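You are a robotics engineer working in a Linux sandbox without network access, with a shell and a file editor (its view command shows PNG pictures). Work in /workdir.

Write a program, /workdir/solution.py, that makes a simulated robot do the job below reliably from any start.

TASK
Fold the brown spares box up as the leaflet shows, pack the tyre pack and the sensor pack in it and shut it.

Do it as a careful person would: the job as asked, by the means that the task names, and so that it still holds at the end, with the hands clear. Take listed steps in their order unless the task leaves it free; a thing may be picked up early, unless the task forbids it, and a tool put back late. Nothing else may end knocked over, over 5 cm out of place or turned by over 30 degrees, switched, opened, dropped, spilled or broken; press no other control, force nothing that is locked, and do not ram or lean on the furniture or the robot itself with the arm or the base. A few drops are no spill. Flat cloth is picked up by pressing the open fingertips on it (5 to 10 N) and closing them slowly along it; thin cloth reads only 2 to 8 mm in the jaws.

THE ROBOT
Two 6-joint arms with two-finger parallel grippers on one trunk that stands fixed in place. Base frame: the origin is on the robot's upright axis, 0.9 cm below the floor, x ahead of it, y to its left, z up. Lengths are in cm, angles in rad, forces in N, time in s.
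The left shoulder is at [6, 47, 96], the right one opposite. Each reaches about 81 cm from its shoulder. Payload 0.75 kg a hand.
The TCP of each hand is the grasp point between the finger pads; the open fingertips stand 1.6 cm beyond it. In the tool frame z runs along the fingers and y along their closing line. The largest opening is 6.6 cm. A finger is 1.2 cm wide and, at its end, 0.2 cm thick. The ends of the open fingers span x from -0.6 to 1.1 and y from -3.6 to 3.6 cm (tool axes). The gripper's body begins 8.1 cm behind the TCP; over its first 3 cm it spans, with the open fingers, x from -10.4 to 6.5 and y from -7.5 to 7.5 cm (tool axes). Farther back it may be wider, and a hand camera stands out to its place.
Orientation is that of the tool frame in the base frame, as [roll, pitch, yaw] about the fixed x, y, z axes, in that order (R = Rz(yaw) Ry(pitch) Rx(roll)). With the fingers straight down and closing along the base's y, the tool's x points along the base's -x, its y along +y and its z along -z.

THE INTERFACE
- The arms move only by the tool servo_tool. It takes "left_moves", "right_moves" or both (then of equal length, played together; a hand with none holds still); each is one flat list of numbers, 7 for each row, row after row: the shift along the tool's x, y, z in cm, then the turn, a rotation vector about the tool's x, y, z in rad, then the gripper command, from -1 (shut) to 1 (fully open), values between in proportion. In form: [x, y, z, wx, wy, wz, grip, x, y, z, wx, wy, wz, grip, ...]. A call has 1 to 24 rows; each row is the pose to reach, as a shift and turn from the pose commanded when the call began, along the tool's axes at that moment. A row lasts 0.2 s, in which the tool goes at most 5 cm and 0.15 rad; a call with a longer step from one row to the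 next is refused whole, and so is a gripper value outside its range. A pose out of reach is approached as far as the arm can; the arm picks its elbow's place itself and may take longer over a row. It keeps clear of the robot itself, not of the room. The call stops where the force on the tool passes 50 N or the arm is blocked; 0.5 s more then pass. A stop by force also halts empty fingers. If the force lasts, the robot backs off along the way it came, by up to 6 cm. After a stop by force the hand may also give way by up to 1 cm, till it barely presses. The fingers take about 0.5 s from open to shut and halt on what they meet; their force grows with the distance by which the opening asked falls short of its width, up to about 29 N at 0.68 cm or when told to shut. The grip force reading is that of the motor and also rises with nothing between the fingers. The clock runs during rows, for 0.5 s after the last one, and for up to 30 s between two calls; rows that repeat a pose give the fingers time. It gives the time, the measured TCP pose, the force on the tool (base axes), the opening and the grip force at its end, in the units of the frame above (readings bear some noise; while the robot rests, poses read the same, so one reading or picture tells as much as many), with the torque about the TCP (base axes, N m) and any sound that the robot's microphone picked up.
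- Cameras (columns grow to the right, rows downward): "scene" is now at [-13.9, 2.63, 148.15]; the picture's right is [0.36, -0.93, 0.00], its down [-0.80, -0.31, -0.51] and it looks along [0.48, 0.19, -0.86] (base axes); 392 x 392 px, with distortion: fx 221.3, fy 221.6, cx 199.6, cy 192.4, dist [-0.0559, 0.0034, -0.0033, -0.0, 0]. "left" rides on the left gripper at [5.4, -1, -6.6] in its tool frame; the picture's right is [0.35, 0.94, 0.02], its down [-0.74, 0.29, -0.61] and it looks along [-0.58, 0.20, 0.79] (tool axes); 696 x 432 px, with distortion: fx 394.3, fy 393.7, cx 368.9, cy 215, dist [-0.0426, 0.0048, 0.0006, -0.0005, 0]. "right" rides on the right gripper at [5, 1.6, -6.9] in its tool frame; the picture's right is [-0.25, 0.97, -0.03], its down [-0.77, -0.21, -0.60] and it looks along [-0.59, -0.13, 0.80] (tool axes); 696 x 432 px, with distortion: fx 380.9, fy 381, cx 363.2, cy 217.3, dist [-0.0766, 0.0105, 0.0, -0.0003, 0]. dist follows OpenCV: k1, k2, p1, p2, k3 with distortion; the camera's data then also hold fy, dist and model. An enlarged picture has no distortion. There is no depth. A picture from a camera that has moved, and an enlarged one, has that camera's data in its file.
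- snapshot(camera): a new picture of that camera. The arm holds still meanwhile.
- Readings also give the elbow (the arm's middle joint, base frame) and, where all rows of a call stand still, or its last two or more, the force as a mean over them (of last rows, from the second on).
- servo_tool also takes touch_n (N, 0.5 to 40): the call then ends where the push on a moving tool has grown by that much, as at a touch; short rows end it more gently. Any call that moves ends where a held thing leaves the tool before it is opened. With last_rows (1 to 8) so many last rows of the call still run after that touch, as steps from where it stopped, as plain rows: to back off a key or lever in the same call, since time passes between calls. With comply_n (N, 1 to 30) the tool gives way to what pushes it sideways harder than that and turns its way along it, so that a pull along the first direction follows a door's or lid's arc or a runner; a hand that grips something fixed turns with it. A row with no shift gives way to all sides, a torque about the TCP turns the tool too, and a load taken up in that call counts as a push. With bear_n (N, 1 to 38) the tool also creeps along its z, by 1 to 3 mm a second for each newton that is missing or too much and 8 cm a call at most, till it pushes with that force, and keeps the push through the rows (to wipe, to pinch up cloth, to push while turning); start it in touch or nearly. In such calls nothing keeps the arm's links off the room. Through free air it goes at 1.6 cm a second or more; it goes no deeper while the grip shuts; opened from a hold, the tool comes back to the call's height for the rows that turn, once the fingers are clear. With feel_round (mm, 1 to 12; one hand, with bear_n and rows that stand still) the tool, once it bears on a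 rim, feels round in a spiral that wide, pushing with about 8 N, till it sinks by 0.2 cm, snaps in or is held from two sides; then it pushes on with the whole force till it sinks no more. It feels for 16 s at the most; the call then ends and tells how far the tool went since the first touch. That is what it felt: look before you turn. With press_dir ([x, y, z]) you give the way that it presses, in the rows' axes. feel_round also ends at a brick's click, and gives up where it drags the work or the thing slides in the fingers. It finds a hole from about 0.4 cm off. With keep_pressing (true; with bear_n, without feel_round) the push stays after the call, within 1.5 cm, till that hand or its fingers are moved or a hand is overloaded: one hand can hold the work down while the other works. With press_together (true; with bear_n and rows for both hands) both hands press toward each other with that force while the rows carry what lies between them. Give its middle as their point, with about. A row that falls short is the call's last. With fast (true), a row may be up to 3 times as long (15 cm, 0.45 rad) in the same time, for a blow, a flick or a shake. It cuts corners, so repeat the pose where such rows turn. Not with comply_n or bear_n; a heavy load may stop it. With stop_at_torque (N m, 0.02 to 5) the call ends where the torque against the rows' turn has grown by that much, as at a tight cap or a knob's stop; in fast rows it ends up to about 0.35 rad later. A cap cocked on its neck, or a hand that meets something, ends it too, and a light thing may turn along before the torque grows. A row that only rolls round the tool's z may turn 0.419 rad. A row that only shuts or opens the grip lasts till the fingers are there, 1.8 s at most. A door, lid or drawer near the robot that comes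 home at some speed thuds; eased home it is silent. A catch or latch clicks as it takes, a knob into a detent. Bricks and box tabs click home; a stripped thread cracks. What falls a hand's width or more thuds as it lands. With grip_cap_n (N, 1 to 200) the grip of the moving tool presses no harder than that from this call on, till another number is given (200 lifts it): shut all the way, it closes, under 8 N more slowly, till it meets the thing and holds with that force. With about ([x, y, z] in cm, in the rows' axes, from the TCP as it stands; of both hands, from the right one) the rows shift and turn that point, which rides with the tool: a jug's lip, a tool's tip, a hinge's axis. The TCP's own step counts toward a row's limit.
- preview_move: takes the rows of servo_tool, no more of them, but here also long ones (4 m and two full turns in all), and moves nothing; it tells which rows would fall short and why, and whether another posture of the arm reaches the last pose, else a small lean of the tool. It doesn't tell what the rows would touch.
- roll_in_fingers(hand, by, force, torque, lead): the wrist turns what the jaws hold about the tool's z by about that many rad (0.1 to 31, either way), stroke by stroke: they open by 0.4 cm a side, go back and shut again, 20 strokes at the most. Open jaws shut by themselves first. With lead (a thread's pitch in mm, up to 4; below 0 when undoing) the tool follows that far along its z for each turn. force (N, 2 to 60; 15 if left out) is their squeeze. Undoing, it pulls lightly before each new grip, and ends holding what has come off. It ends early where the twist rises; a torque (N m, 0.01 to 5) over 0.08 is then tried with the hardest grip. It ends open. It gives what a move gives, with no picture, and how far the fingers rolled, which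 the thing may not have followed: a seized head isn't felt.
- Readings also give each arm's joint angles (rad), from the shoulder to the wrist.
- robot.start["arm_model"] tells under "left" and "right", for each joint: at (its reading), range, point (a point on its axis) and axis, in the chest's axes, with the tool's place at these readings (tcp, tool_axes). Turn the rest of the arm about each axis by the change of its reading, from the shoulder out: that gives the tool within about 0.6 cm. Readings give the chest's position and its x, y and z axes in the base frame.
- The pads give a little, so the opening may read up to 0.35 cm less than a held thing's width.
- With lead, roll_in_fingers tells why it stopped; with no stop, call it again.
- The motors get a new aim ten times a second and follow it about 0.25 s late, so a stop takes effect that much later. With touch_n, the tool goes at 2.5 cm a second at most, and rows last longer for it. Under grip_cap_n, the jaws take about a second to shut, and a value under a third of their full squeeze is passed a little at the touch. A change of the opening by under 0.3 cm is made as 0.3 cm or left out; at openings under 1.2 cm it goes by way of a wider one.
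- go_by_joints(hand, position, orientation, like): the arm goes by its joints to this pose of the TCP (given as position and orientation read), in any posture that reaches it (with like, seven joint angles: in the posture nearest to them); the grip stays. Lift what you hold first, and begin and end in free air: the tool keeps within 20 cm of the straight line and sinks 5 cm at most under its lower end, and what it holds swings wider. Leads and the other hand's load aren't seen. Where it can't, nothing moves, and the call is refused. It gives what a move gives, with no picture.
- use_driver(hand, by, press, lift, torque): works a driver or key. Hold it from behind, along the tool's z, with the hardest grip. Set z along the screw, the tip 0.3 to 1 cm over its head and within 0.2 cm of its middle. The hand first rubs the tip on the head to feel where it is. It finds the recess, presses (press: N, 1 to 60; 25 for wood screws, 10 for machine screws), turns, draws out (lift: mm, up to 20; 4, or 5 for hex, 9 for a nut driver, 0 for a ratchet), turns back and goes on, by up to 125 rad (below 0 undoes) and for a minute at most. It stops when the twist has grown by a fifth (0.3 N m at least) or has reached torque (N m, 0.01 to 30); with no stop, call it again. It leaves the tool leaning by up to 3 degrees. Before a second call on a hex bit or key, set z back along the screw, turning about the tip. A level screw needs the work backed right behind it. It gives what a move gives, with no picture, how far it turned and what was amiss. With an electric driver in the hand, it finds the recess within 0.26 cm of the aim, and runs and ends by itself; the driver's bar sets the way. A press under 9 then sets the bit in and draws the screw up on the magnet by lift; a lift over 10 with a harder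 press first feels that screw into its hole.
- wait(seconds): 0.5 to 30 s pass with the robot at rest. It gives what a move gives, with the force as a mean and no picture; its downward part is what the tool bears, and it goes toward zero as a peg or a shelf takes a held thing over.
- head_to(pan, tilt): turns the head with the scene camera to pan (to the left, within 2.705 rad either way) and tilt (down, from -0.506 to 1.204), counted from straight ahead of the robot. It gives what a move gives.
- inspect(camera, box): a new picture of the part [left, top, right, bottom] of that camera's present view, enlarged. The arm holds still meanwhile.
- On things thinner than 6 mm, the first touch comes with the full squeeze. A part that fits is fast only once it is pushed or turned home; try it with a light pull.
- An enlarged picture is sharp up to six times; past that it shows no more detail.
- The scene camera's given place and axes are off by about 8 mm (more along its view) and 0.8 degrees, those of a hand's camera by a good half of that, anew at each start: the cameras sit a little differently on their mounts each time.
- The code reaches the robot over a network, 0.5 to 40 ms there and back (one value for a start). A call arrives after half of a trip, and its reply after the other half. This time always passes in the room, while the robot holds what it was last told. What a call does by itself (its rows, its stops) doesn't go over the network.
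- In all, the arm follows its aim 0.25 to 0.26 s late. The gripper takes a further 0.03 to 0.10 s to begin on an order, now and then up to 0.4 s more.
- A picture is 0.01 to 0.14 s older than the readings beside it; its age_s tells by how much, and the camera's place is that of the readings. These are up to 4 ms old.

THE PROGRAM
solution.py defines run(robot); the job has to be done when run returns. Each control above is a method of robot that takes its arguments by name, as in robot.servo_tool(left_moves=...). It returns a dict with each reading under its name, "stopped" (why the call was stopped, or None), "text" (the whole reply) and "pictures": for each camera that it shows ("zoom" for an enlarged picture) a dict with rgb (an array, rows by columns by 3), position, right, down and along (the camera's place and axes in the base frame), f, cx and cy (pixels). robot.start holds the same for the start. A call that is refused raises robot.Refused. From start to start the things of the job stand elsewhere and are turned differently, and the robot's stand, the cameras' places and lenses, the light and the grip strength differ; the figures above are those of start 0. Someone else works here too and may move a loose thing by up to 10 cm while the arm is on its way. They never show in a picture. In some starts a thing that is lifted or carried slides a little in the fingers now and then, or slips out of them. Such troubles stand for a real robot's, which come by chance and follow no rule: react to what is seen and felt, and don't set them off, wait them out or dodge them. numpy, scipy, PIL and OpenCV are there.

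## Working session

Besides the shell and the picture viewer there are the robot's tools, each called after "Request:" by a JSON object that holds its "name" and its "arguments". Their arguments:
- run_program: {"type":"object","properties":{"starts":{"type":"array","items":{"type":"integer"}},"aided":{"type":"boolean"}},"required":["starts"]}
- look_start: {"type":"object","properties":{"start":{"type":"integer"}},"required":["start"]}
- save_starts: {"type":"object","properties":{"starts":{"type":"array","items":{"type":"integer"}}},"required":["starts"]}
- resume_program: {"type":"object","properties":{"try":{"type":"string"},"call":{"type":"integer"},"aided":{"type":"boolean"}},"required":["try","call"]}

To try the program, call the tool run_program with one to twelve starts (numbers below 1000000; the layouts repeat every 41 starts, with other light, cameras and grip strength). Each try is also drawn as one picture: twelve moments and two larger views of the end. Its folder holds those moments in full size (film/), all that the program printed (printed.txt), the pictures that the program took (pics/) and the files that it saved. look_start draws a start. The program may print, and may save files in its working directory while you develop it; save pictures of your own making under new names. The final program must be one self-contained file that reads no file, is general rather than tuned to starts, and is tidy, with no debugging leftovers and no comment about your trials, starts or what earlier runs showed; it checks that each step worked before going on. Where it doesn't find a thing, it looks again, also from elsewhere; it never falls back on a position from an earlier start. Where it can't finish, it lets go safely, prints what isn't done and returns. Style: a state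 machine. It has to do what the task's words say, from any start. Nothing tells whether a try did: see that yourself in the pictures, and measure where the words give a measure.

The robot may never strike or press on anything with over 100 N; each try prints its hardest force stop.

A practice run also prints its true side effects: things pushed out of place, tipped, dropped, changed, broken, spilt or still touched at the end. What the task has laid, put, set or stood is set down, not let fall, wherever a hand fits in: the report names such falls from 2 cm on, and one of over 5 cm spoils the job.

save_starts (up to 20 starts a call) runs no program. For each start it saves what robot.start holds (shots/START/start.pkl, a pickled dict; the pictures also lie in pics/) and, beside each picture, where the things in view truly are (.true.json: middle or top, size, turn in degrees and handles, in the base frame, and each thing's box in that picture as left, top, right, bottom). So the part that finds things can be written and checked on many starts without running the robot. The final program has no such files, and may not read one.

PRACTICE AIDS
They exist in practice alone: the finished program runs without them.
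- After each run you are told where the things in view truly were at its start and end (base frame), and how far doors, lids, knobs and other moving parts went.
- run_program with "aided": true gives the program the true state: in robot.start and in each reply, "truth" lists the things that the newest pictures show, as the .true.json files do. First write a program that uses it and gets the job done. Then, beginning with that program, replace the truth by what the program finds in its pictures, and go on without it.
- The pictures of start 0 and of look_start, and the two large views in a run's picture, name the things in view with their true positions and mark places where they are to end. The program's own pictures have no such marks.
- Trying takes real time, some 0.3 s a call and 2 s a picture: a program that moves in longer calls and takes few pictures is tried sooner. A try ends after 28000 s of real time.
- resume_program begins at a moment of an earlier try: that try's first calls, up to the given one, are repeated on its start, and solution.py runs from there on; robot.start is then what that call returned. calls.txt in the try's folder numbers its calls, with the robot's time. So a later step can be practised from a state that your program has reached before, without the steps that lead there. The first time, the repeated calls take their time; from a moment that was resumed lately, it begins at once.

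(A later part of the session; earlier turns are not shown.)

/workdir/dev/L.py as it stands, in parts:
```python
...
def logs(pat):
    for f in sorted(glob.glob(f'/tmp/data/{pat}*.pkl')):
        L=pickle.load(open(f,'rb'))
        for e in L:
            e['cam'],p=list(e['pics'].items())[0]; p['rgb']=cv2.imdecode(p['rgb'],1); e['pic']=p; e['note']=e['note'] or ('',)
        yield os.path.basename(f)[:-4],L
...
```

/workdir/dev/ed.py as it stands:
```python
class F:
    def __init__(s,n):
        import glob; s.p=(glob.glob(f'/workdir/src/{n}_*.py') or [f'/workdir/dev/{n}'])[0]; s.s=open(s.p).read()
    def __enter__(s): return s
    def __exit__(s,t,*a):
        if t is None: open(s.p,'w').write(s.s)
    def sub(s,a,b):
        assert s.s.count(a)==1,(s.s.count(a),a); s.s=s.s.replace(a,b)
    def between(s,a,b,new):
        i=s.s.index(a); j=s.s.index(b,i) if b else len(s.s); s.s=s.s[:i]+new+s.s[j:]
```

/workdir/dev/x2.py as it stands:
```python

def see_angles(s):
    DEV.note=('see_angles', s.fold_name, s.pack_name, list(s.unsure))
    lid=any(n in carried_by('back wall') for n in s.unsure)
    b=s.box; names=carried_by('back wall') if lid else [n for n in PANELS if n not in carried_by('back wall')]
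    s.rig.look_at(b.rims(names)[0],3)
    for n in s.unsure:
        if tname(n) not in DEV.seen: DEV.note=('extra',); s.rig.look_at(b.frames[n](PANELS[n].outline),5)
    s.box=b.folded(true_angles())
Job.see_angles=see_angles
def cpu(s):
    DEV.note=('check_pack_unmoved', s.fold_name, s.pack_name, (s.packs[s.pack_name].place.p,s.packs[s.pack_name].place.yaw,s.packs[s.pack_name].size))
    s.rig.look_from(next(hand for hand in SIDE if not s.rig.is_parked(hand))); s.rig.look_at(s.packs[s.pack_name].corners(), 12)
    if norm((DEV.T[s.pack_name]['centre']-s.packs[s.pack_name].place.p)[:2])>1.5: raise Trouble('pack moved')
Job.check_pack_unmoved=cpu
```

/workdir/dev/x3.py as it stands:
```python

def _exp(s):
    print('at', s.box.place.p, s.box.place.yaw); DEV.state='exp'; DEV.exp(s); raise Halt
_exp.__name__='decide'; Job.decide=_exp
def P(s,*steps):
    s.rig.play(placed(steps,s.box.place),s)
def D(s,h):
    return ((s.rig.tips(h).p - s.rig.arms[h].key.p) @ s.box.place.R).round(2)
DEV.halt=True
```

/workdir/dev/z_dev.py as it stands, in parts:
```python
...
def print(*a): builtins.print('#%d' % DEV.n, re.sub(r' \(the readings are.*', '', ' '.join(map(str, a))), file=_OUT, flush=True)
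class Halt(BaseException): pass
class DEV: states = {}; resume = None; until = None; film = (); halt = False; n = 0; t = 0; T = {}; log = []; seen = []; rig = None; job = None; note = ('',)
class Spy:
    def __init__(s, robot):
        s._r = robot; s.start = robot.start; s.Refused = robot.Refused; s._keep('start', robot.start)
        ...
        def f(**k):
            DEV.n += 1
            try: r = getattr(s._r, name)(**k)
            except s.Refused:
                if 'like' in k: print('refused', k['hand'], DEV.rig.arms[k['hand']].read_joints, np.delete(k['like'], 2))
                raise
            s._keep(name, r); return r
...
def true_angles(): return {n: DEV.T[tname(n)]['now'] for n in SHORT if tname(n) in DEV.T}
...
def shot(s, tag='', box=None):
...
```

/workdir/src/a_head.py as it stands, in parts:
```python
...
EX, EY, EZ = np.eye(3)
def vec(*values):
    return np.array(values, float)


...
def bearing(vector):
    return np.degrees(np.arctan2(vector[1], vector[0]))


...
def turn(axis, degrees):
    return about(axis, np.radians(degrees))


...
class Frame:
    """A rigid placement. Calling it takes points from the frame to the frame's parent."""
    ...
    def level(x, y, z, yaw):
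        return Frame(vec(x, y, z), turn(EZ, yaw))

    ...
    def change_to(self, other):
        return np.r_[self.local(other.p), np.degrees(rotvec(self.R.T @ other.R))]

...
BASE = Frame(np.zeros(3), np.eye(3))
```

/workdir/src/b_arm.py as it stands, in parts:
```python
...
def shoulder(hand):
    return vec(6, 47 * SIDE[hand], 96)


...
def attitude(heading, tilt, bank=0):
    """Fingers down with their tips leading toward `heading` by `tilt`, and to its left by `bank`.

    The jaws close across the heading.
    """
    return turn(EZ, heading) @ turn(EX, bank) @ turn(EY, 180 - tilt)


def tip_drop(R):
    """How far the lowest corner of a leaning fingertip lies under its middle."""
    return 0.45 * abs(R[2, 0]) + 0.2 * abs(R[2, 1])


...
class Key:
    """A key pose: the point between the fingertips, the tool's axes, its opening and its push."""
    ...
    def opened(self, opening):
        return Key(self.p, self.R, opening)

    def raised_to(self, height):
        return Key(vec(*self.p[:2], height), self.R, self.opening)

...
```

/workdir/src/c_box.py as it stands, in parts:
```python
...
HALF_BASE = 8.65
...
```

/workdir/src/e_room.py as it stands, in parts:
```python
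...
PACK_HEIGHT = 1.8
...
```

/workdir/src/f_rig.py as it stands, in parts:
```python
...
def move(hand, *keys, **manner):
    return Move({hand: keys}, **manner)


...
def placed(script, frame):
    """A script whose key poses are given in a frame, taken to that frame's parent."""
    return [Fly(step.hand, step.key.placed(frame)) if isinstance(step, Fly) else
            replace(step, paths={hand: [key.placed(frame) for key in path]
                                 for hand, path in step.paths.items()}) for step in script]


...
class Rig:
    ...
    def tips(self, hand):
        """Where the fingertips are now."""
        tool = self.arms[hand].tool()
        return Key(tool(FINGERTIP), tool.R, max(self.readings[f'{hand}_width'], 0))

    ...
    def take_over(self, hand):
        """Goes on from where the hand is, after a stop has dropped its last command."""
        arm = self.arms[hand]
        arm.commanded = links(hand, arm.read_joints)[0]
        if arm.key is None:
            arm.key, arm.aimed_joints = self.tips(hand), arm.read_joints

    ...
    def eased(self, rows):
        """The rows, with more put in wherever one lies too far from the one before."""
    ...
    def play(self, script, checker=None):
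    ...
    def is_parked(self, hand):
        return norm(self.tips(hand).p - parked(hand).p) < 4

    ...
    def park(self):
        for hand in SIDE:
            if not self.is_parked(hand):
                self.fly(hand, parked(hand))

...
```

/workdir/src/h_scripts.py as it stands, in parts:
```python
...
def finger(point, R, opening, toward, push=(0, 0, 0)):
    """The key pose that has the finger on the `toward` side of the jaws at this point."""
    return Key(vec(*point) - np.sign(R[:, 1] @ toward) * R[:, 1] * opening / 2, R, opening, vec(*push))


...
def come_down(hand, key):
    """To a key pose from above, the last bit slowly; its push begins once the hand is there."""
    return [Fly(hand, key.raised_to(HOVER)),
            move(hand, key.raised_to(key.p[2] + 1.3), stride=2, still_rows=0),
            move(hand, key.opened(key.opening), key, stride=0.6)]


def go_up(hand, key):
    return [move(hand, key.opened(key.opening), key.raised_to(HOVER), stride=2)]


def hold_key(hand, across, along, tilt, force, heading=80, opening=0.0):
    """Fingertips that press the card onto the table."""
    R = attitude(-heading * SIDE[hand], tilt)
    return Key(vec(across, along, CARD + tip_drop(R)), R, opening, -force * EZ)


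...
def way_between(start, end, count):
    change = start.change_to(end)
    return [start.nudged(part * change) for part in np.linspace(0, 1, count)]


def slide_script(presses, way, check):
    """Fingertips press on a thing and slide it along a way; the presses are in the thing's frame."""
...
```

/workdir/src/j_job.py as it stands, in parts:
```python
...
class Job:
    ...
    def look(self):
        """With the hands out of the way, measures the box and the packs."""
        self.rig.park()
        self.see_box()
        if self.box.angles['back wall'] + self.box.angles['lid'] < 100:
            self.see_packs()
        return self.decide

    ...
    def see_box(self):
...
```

```bash
cd /workdir && dev/o 1 50; dev/f 072 4 392 ::2
```

```text
== 072_start1
#144 at [40.94 -3.31 73.82] -6.539174736088698
#153 [-0.08 -0.27  0.08]
#154 [-0.25 -0.36 -0.02]
#155     l d[-0.3 -0.4 -0. ] F[-18   6  13]
#156 [0.31 0.02 0.11] 4.62
#157     moved[ 0.2 -0.1 -0.5] l d[0.3 0.  0.1] F[ 4 -4  3]
#159     fS=8 moved[ 0.2 -0.1 -0.1] l d[ 0.1  0.1 -0. ] F[16 -8 -6]
#159 4.62
#161     fS=16 l d[ 0.1  0.1 -0. ] F[15 -7 -4]
#161 4.62
#163     fS=24 l d[ 0.1  0.  -0.1] F[12 -6 -5]
#163 4.62
#165     fS=34 l d[0.2 0.1 0. ] F[ 9 -4 -5]
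#165 4.62
#166   MSG ['left hand out of reach, approached as far as the arm can: row 3 (row 3: joint 6 at its end (1 is at the shoulder); short by 0.3 cm and 0.07 rad)']
#167     fS=38 l d[ 0.4  0.1 -0.2] F[ 1 -2 -6]
#167 4.62
#170     fS=14 l d[ 1.1 -0.3  0.2] F[-18   7   0]
#181 [-0.23  0.08 -0.  ]
#182 [0.03 0.28 0.1 ]
#183     moved[-0.1 -0.1  1.1] l d[0.  0.3 0.1] F[ 8 -1  9]
#184 [-0.77  0.18  0.06] 4.66
#185     moved[-0.3 -0.2  2.7] l d[-0.8  0.2  0.1] F[-15  15  21]
#187     nS=9 l d[-0.7  0.2  0.1] F[-14  13  13]
#187 4.66
#189     nS=16 l d[-0.7  0.2  0. ] F[-13  11  11]
#189 4.66
#191     nS=24 l d[-0.7  0.2  0. ] F[-14  12   9]
#191 4.66
#193     nS=33 l d[-0.7  0.2 -0. ] F[-13  11   6]
#193 4.62
#195     nS=43 nB=3 l d[-0.6  0.2  0.1] F[-15  12   7]
#195 4.62
#198     nS=16 nB=1 moved[ 0.1 -0.2  2.4] l d[-0.1  0.  -0.1] F[ 8 -6 -3]
#198 sim 230 real 90 cpu 7
8
```

View /tmp/a.png

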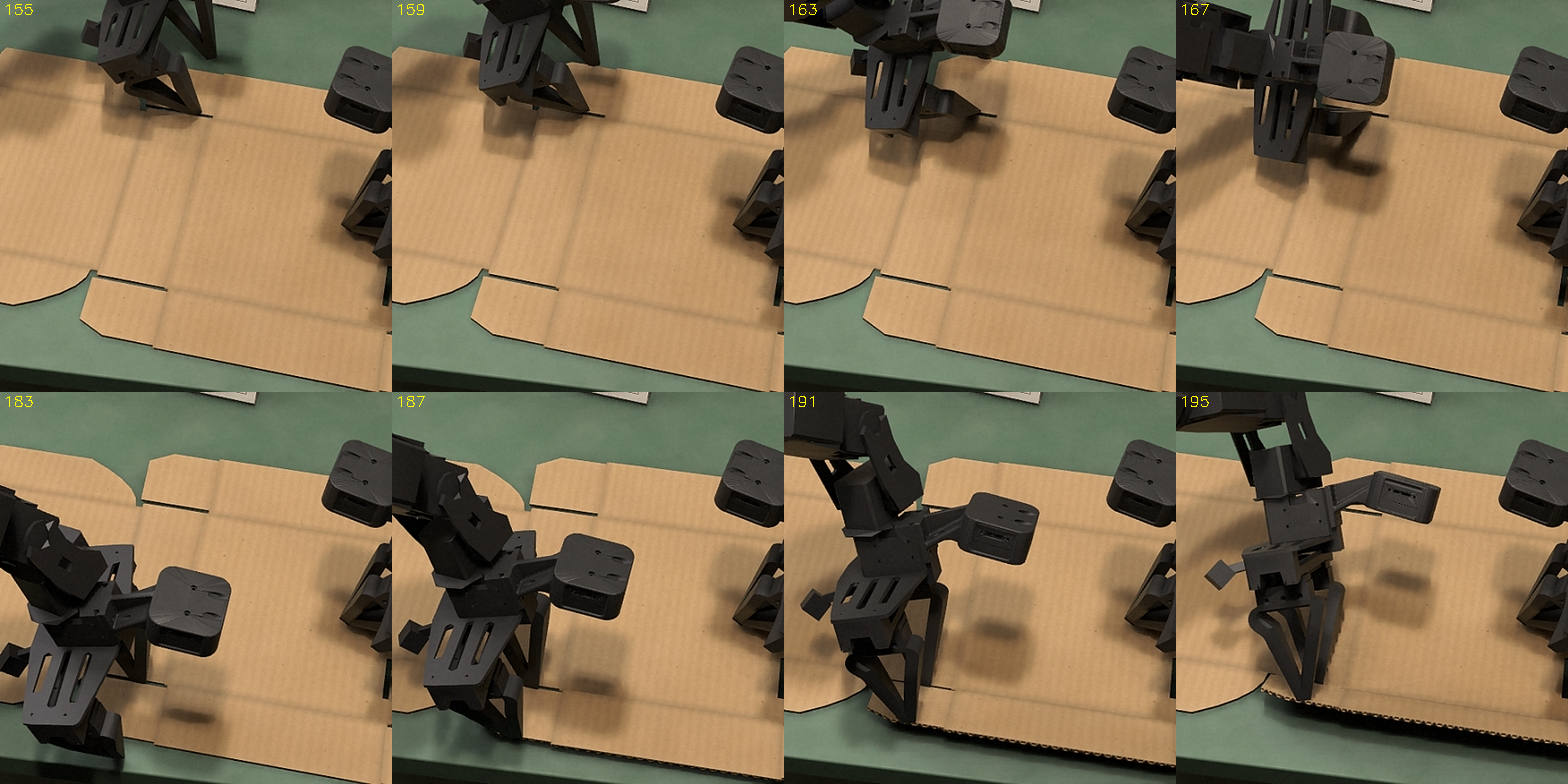

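```bash
cd /workdir && cat > /tmp/e.py <<'E'
def exp(s):
  sg=1
  def at(inner,opening,roll=0,push=(0,0,0),up=0,tilt=38):
        R=attitude(-90,tilt); k=finger((sg*(inner-HALF_BASE),9.8,up+tip_drop(R)-.15),R,opening,-sg*EX,vec(*push)*(sg,1,1))
        return k.placed(Frame(vec(sg*HALF_BASE,0,.15),turn(EY,-sg*roll)))
  hold=hold_key('right',0,-4,32,21); dn=(0,0,-9)
  sh=lambda *a:replace(at(8.97,4.76,*a),opening=0)
  P(s,*come_down('right',hold))
  for g in (3,5,8,12):
    P(s,*come_down('left',at(8,6.4,0,dn,.3)))
    P(s,move('left',at(8,6.4,0,(3,0,-9),.3),at(9.3,6.4,0,(3,0,-9)),stride=.15))
    P(s,move('left',at(8.97,5.8,0,dn),at(8.97,5.2,0,dn),at(8.97,5.2,0,(0,0,-2))),move('left',sh(0,(0,0,-1)),still_rows=8,grip=g)); print(g,D(s,'left'),s.rig.tips('left').opening,s.rig.readings['left_grasp_force'])
    for a in (5,10,15,22,32):
        P(s,move('left',sh(a,(0,0,-1)),swing=3,grip=g)); shot(s.rig,'')
        if true_angles()['far side']<a/2: break
    else: break
    P(s,move('left',at(8.4,6.4,10).raised_to(6)))
DEV.exp=exp; DEV.view=[[-16,0,0],[16,16,5]]
E
dev/rs 068_start1 140 "$(cat /tmp/e.py)" x2.py x3.py
```

```text
/workdir/runs/068_start1
```

Request:
{"name": "resume_program", "arguments": {"try": "068_start1", "call": 140, "aided": true}}

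```text
start 1: the program ran to its end; ended at 235 s after 46 calls; force stops 0; side effects: none; picture: runs/073_start1/film.png
truly, at the start (base frame, cm): brown spares box middle [46.5, 9.9, 74.0], turned -9.0 degrees; tyre pack middle [38.0, -14.6, 74.7], turned -71.0 degrees; brown spares box inside top [46.6, 10.0, 74.1], turned -9.0 degrees; sensor pack middle [33.5, -27.1, 74.7], turned -150.0 degrees; brown spares box inner wall middle [43.9, -7.2, 74.0], turned to -0.0 degrees (shut 90.0, open 0.0); brown spares box wall top middle [44.3, -4.3, 74.0], turned to -0.0 degrees (shut 90.0, open 0.0); brown spares box front wall middle [44.8, -1.3, 74.0], turned to -0.0 degrees (shut 90.0, open 0.0); brown spares box left front ear middle [33.6, 0.5, 74.0], turned to -0.0 degrees (shut 90.0, open 0.0); brown spares box right front ear middle [56.0, -3.0, 74.0], turned to -0.0 degrees (shut 90.0, open 0.0); brown spares box left side middle [35.4, 11.6, 74.0], turned to 0.0 degrees (shut 90.0, open 0.0); brown spares box left back ear middle [37.1, 22.7, 74.0], turned to 0.0 degrees (shut 90.0, open 0.0); brown spares box right side middle [57.7, 8.1, 74.0], turned to -0.0 degrees (shut 90.0, open 0.0); brown spares box back wall middle [48.3, 21.0, 74.0], turned to -0.0 degrees (shut 90.0, open 0.0); brown spares box left lid wing middle [39.9, 33.6, 74.0], turned to 0.0 degrees (shut 90.0, open 0.0)
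truly, at the end (base frame, cm): brown spares box middle [46.5, -4.9, 74.0], turned -10.0 degrees; tyre pack middle [47.8, -33.8, 74.7], turned -71.0 degrees; brown spares box inside top [46.5, -4.7, 74.1], turned -10.0 degrees; sensor pack middle [33.7, -31.0, 74.7], turned -154.0 degrees; brown spares box left side middle [35.3, -2.9, 74.0], turned to 0.0 degrees (shut 90.0, open 0.0); brown spares box back wall middle [48.5, 6.3, 74.0], turned to -0.0 degrees (shut 90.0, open 0.0); brown spares box left front ear middle [33.4, -14.0, 74.0], turned to 0.0 degrees (shut 90.0, open 0.0); brown spares box front wall middle [44.5, -16.0, 74.0], turned to -0.0 degrees (shut 90.0, open 0.0); brown spares box right back ear middle [59.6, 4.2, 74.0], turned to 0.0 degrees (shut 90.0, open 0.0); brown spares box lid middle [50.4, 16.9, 74.0], turned to 0.0 degrees (shut 90.0, open 0.0); brown spares box inner wall middle [43.5, -21.9, 74.0], turned to -0.0 degrees (shut 90.0, open 0.0); brown spares box right lid wing middle [60.5, 15.4, 74.0], turned to 0.1 degrees (shut 90.0, open 0.0); brown spares box right side middle [57.6, -6.9, 74.0], turned to 0.0 degrees (shut 90.0, open 0.0); brown spares box left back ear middle [37.3, 8.2, 74.0], turned to 0.0 degrees (shut 90.0, open 0.0); brown spares box right front ear middle [55.6, -17.9, 74.0], turned to 0.0 degrees (shut 90.0, open 0.0); brown spares box left lid wing middle [40.3, 19.0, 74.0], turned to 0.0 degrees (shut 90.0, open 0.0)
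truly, parts that move: brown spares box inner wall turns from 90 (shut) to 0 (open) degrees: -0 at the start, -0 to -0 on the way, -0 at the end; brown spares box wall top turns from 90 (shut) to 0 (open) degrees: -0 at the start, -0 to 0.1 on the way, 0.1 at the end; brown spares box front wall turns from 90 (shut) to 0 (open) degrees: -0 at the start, -0 to 0.1 on the way, -0 at the end; brown spares box left front ear turns from 90 (shut) to 0 (open) degrees: -0 at the start, -0 to -0 on the way, 0 at the end; brown spares box right front ear turns from 90 (shut) to 0 (open) degrees: -0 at the start, -0 to -0 on the way, 0 at the end; brown spares box left side turns from 90 (shut) to 0 (open) degrees: 0 at the start, 0 to 0 on the way, 0 at the end; brown spares box left back ear turns from 90 (shut) to 0 (open) degrees: 0 at the start, 0 to 0 on the way, 0 at the end; brown spares box right side turns from 90 (shut) to 0 (open) degrees: -0 at the start, -0 to 4.3 on the way, 0 at the end
```

```bash
cd /workdir && dev/o 1 50
```

```text
== 073_start1
#144 at [40.94 -3.31 73.82] -6.539174736088698
#153 3 [ 0.26 -0.05  0.07] 4.69 4.9
#155     fS=4
#158     fS=1 moved[ 0.7 -0.1 -3.5]
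#165 5 [-0.15 -0.24  0.37] 1.56 0.0
#167     moved[ 3.4  0.  -4.2]
#174 8 [-0.05 -0.28  0.45] 0.0 5.7
#176     moved[ 5.2 -0.1 -4.3]
#183 12 [ 0.07 -0.3   0.34] 1.02 0.1
#185     moved[ 6.8 -0.4 -4.4]
#186 sim 236 real 88 cpu 6
```

```bash
cd /workdir && python3 - <<'E'
import sys; sys.path.insert(0,'dev')
from L import *
for n,Lg in logs('073'):
    for e in Lg: print(e['n'],e['readings']['right_force'],e['readings']['right_position'],e['readings'].get('stopped'))
E
grep -n "held" runs/073_start1/*.txt | cut -c1-260 | head
```

```text
141 [6.7, -0.9, 1.3] [30.16, -50.82, 99.64] None
142 [6.7, -0.9, 1.3] [30.16, -50.82, 99.64] None
143 [6.7, -0.9, 1.3] [30.16, -50.82, 99.64] None
144 [6.7, -0.9, 1.3] [30.16, -50.82, 99.64] None
155 [-0.4, -1.0, 26.7] [39.05, -7.96, 75.61] None
158 [1.1, 0.5, -0.1] [39.12, -7.94, 75.62] None
167 [1.0, 1.3, -0.7] [39.11, -7.94, 75.62] None
176 [1.1, 1.8, -0.7] [39.11, -7.94, 75.62] None
185 [0.8, 2.1, 0.1] [39.11, -7.94, 75.62] None
```

```bash
cd /workdir && python3 - <<'E'
import sys; sys.path.insert(0,'dev')
from ed import F
with F('f') as f:
    f.sub('''            for hand in step.paths:
                arm, numbers''','''            for hand in batch[0]:
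                arm, numbers''')
    f.between('''                for hand in step.paths:
                    self.take_over(hand)''','''            else:
                rows = rows[ROWS''','''                at_row = re.search(r'row (\\d+)', stopped)
                rows = self.resumed(rows[(int(at_row[1]) if at_row else len(batch)) - 1:])
''')
    f.sub('''    def follow(self, step):''','''    def resumed(self, rows):
        """The rows to go on with after a stop, which has also eased a hand that only holds."""
        busy = {hand: (arm.commanded, arm.key.opening) for hand, arm in self.arms.items()
                if hand in rows[0] or not self.is_parked(hand)}
        for hand in busy:
            self.take_over(hand)
        return self.eased([{**busy, **row} for row in rows])

    def follow(self, step):''')
E
cat > /tmp/e.py <<'E'
def exp(s):
  sg=1
  def at(inner,opening,roll=0,push=(0,0,0),up=0,tilt=38):
        R=attitude(-90,tilt); k=finger((sg*(inner-HALF_BASE),9.8,up+tip_drop(R)-.15),R,opening,-sg*EX,vec(*push)*(sg,1,1))
        return k.placed(Frame(vec(sg*HALF_BASE,0,.15),turn(EY,-sg*roll)))
  hold=hold_key('right',0,-4,32,21); dn=(0,0,-9)
  sh=lambda *a:replace(at(8.97,4.76,*a),opening=0)
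  for g in (3,5,7,10,14):
    P(s,*come_down('right',hold),*come_down('left',at(8,6.4,0,dn,.3)))
    P(s,move('left',at(8,6.4,0,(3,0,-9),.3),at(9.3,6.4,0,(3,0,-9)),stride=.15))
    P(s,move('left',at(8.97,5.8,0,dn),at(8.97,5.2,0,dn),at(8.97,5.2,0,(0,0,-2))),move('left',sh(0,(0,0,-1)),still_rows=8,grip=g)); print(g,D(s,'left'),s.rig.tips('left').opening,s.rig.readings['left_grasp_force'])
    for a in (4,7,10,13,17,22,32):
        P(s,move('left',sh(a,(0,0,-1)),swing=3,grip=g)); shot(s.rig,'')
        if true_angles()['far side']<a/2: break
    else: break
    P(s,move('left',at(8.4,6.4,10).raised_to(6)),*go_up('right',hold)); s.look()
DEV.exp=exp; DEV.view=[[-16,0,0],[16,16,5]]
E
dev/rs 068_start1 140 "$(cat /tmp/e.py)" x2.py x3.py
```

```text
/workdir/runs/068_start1
```

Request:
{"name": "resume_program", "arguments": {"try": "068_start1", "call": 140, "aided": true}}

```text
start 1: the program ran to its end; ended at 212 s after 34 calls; force stops 0; side effects: spares box is still touched; spares box back is still touched; picture: runs/074_start1/film.png
truly, at the start (base frame, cm): brown spares box middle [46.5, 9.9, 74.0], turned -9.0 degrees; tyre pack middle [38.0, -14.6, 74.7], turned -71.0 degrees; brown spares box inside top [46.6, 10.0, 74.1], turned -9.0 degrees; sensor pack middle [33.5, -27.1, 74.7], turned -150.0 degrees; brown spares box inner wall middle [43.9, -7.2, 74.0], turned to -0.0 degrees (shut 90.0, open 0.0); brown spares box wall top middle [44.3, -4.3, 74.0], turned to -0.0 degrees (shut 90.0, open 0.0); brown spares box front wall middle [44.8, -1.3, 74.0], turned to -0.0 degrees (shut 90.0, open 0.0); brown spares box left front ear middle [33.6, 0.5, 74.0], turned to -0.0 degrees (shut 90.0, open 0.0); brown spares box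 right front ear middle [56.0, -3.0, 74.0], turned to -0.0 degrees (shut 90.0, open 0.0); brown spares box left side middle [35.4, 11.6, 74.0], turned to 0.0 degrees (shut 90.0, open 0.0); brown spares box left back ear middle [37.1, 22.7, 74.0], turned to 0.0 degrees (shut 90.0, open 0.0); brown spares box right side middle [57.7, 8.1, 74.0], turned to -0.0 degrees (shut 90.0, open 0.0); brown spares box back wall middle [48.3, 21.0, 74.0], turned to -0.0 degrees (shut 90.0, open 0.0); brown spares box left lid wing middle [39.9, 33.6, 74.0], turned to 0.0 degrees (shut 90.0, open 0.0)
truly, at the end (base frame, cm): brown spares box middle [40.9, -4.0, 74.0], turned -10.0 degrees; tyre pack middle [47.8, -33.8, 74.7], turned -71.0 degrees; brown spares box inside top [40.9, -3.9, 74.1], turned -10.0 degrees; sensor pack middle [33.7, -31.0, 74.7], turned -154.0 degrees; brown spares box right back ear middle [53.9, 5.1, 74.1], turned to 1.1 degrees (shut 90.0, open 0.0); brown spares box front wall middle [38.9, -15.2, 74.0], turned to 0.0 degrees (shut 90.0, open 0.0); brown spares box wall top middle [38.4, -18.1, 74.0], turned to 0.1 degrees (shut 90.0, open 0.0); brown spares box right side middle [52.0, -6.0, 74.0], turned to 1.0 degrees (shut 90.0, open 0.0); brown spares box back wall middle [42.8, 7.1, 74.0], turned to -0.0 degrees (shut 90.0, open 0.0); brown spares box left side middle [29.7, -2.1, 74.0], turned to 0.0 degrees (shut 90.0, open 0.0); brown spares box right lid wing middle [54.9, 16.3, 74.0], turned to 0.0 degrees (shut 90.0, open 0.0); brown spares box inner wall middle [37.9, -21.0, 74.0], turned to -0.0 degrees (shut 90.0, open 0.0); brown spares box left front ear middle [27.8, -13.2, 74.0], turned to 0.0 degrees (shut 90.0, open 0.0);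 brown spares box lid middle [44.7, 17.8, 74.0], turned to 0.0 degrees (shut 90.0, open 0.0); brown spares box left back ear middle [31.7, 9.0, 74.0], turned to 0.0 degrees (shut 90.0, open 0.0); brown spares box left lid wing middle [34.6, 19.9, 74.0], turned to 0.0 degrees (shut 90.0, open 0.0)
truly, parts that move: brown spares box inner wall turns from 90 (shut) to 0 (open) degrees: -0 at the start, -0 to -0 on the way, -0 at the end; brown spares box wall top turns from 90 (shut) to 0 (open) degrees: -0 at the start, -0 to 0.1 on the way, 0.1 at the end; brown spares box front wall turns from 90 (shut) to 0 (open) degrees: -0 at the start, -0 to 0.1 on the way, 0 at the end; brown spares box left front ear turns from 90 (shut) to 0 (open) degrees: -0 at the start, -0 to -0 on the way, 0 at the end; brown spares box right front ear turns from 90 (shut) to 0 (open) degrees: -0 at the start, -0 to -0 on the way, 0 at the end; brown spares box left side turns from 90 (shut) to 0 (open) degrees: 0 at the start, 0 to 0 on the way, 0 at the end; brown spares box left back ear turns from 90 (shut) to 0 (open) degrees: 0 at the start, 0 to 0 on the way, 0 at the end; brown spares box right side turns from 90 (shut) to 0 (open) degrees: -0 at the start, -0 to 5.5 on the way, 1 at the end
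```

```bash
cd /workdir && dev/o 1 50
```

```text
== 074_start1
#144 at [40.94 -3.31 73.82] -6.539174736088698
#153 3 [ 0.12 -0.24  0.17] 4.73 4.3
#155     fS=3 moved[ 0.1 -0.2  0.4]
#157     fS=6
#160     fS=1 moved[ 0.5 -0.2 -2.6]
#173 decide: the left hand cannot reach [54.7  4.3 74.2]
#174     l d[-1.7 -0.5  0.3] F[12 -6 10] r d[-0.1  0.1  0.2] F[ 0  2 23]
#174 sim 212 real 54 cpu 6
```

```bash
cd /workdir
cat > /tmp/e.py <<'E'
def exp(s):
  for force in (7,16):
    k=hold_key('left',0,6,25,force,90,6.6); a=s.box.place; b=a@Frame.level(0,-4,0,-4)
    s.rig.play(slide_script({'left':k},way_between(a,b,3),[]),s); s.rig.park(); s.see_box(); print(force,a.change_to(s.box.place)[[0,1,5]])
  hold=hold_key('left',0,-7,35,9,90,6.6)
  P(s,*come_down('left',hold)); print(D(s,'left'))
  for v in (-7.6,-7.8,-8,-8.2,-9):
    k=hold_key('left',0,v,35,9,90,6.6)
    P(s,move('left',k.raised_to(2)),move('left',k.opened(6.6),k,stride=.6)); print(v,D(s,'left'))
  P(s,*go_up('left',k)); s.look()
  for name,force in (('sensor pack',11),):
    p=s.packs[name].place.p; R=attitude(bearing(p-shoulder('right')),25)
    k=Key(vec(0,0,PACK_HEIGHT+tip_drop(R)),R,2.5,-force*EZ)
    s.rig.play(slide_script({'right':k},way_between(Frame(p,BASE.R),Frame(p+(3,-10,0),BASE.R),4),[]),s); s.look(); print(s.packs[name].place.p-p)
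DEV.exp=exp
E
dev/rs 068_start5 79 "$(cat /tmp/e.py)" x2.py x3.py
```

```text
/workdir/runs/068_start5
```

Request:
{"name": "resume_program", "arguments": {"try": "068_start5", "call": 79, "aided": true}}

```text
start 5: the program ran to its end; ended at 155 s after 49 calls; force stops 0; side effects: none; picture: runs/075_start5/film.png
truly, at the start (base frame, cm): brown spares box middle [38.3, 27.9, 74.4], turned 14.0 degrees; tyre pack middle [55.2, -0.5, 75.1], turned -55.0 degrees; brown spares box inside top [38.2, 28.1, 74.6], turned 14.0 degrees; sensor pack middle [48.1, -4.3, 75.1], turned 80.0 degrees; brown spares box back wall middle [35.5, 38.9, 74.4], turned to -0.0 degrees (shut 90.0, open 0.0); brown spares box right back ear middle [46.5, 41.6, 74.4], turned to 0.0 degrees (shut 90.0, open 0.0); brown spares box right side middle [49.2, 30.6, 74.4], turned to -0.0 degrees (shut 90.0, open 0.0); brown spares box lid middle [32.9, 49.4, 74.4], turned to 0.0 degrees (shut 90.0, open 0.0); brown spares box right lid wing middle [42.8, 52.2, 74.4], turned to 0.0 degrees (shut 90.0, open 0.0); brown spares box left back ear middle [24.6, 36.1, 74.4], turned to 0.0 degrees (shut 90.0, open 0.0); brown spares box left side middle [27.3, 25.2, 74.4], turned to -0.0 degrees (shut 90.0, open 0.0); brown spares box inner wall middle [42.4, 11.2, 74.4], turned to -0.0 degrees (shut 90.0, open 0.0); brown spares box left lid wing middle [22.9, 47.3, 74.4], turned to 0.0 degrees (shut 90.0, open 0.0); brown spares box left front ear middle [30.0, 14.3, 74.4], turned to -0.0 degrees (shut 90.0, open 0.0); brown spares box front wall middle [41.0, 16.9, 74.4], turned to -0.0 degrees (shut 90.0, open 0.0); brown spares box wall top middle [41.7, 14.0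, 74.4], turned to -0.0 degrees (shut 90.0, open 0.0)
truly, at the end (base frame, cm): brown spares box middle [40.4, 20.1, 74.4], turned 7.0 degrees; tyre pack middle [55.9, -1.6, 75.1], turned -50.0 degrees; brown spares box inside top [40.3, 20.3, 74.6], turned 7.0 degrees; sensor pack middle [50.7, -12.9, 75.1], turned 81.0 degrees; brown spares box lid flap middle [36.1, 52.3, 74.4], turned to 0.0 degrees (shut 90.0, open 0.0); brown spares box lid middle [37.5, 42.0, 74.4], turned to 0.0 degrees (shut 90.0, open 0.0); brown spares box left lid wing middle [27.3, 41.0, 74.4], turned to 0.0 degrees (shut 90.0, open 0.0); brown spares box right lid wing middle [47.6, 43.7, 74.4], turned to 0.0 degrees (shut 90.0, open 0.0); brown spares box back wall middle [38.9, 31.3, 74.4], turned to -0.0 degrees (shut 90.0, open 0.0); brown spares box left back ear middle [27.7, 29.8, 74.4], turned to 0.1 degrees (shut 90.0, open 0.0); brown spares box right back ear middle [50.1, 32.7, 74.4], turned to 0.1 degrees (shut 90.0, open 0.0); brown spares box left side middle [29.1, 18.6, 74.4], turned to 0.0 degrees (shut 90.0, open 0.0); brown spares box right side middle [51.6, 21.6, 74.4], turned to 0.0 degrees (shut 90.0, open 0.0)
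truly, parts that move: brown spares box back wall turns from 90 (shut) to 0 (open) degrees: -0 at the start, -0 to -0 on the way, -0 at the end; brown spares box right back ear turns from 90 (shut) to 0 (open) degrees: 0 at the start, 0 to 0.1 on the way, 0.1 at the end; brown spares box right side turns from 90 (shut) to 0 (open) degrees: -0 at the start, -0 to -0 on the way, 0 at the end; brown spares box lid turns from 90 (shut) to 0 (open) degrees: 0 at the start, 0 to 0 on the way, 0 at the end; brown spares box right lid wing turns from 90 (shut) to 0 (open) degrees: 0 at the start, 0 to 0 on the way, 0 at the end; brown spares box left back ear turns from 90 (shut) to 0 (open) degrees: 0 at the start, 0 to 0.1 on the way, 0.1 at the end; brown spares box left side turns from 90 (shut) to 0 (open) degrees: -0 at the start, -0 to -0 on the way, 0 at the end; brown spares box inner wall turns from 90 (shut) to 0 (open) degrees: -0 at the start, -0 to 0.1 on the way, 0.1 at the end
```

```bash
cd /workdir && dev/o 1 50
```

```text
== 075_start5
#83 at [37.78 27.76 74.42] 13.92244677254955
#90 7 [ 0.57 -3.97 -3.16]
#99 16 [ 0.44 -4.5  -3.11]
#102 [ 0.07 -0.04  0.14]
#104 -7.6 [ 0.06 -0.1   0.14]
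#106 -7.8 [-0.04 -0.11  0.1 ]
#108 -8 [ 0.16 -0.01  0.14]
#110 -8.2 [ 0.08 -0.01  0.08]
#112 -9 [-0.03 -0.13  0.13]
#128 [ 2.57 -8.64  0.  ]
#128 sim 154 real 65 cpu 8
```

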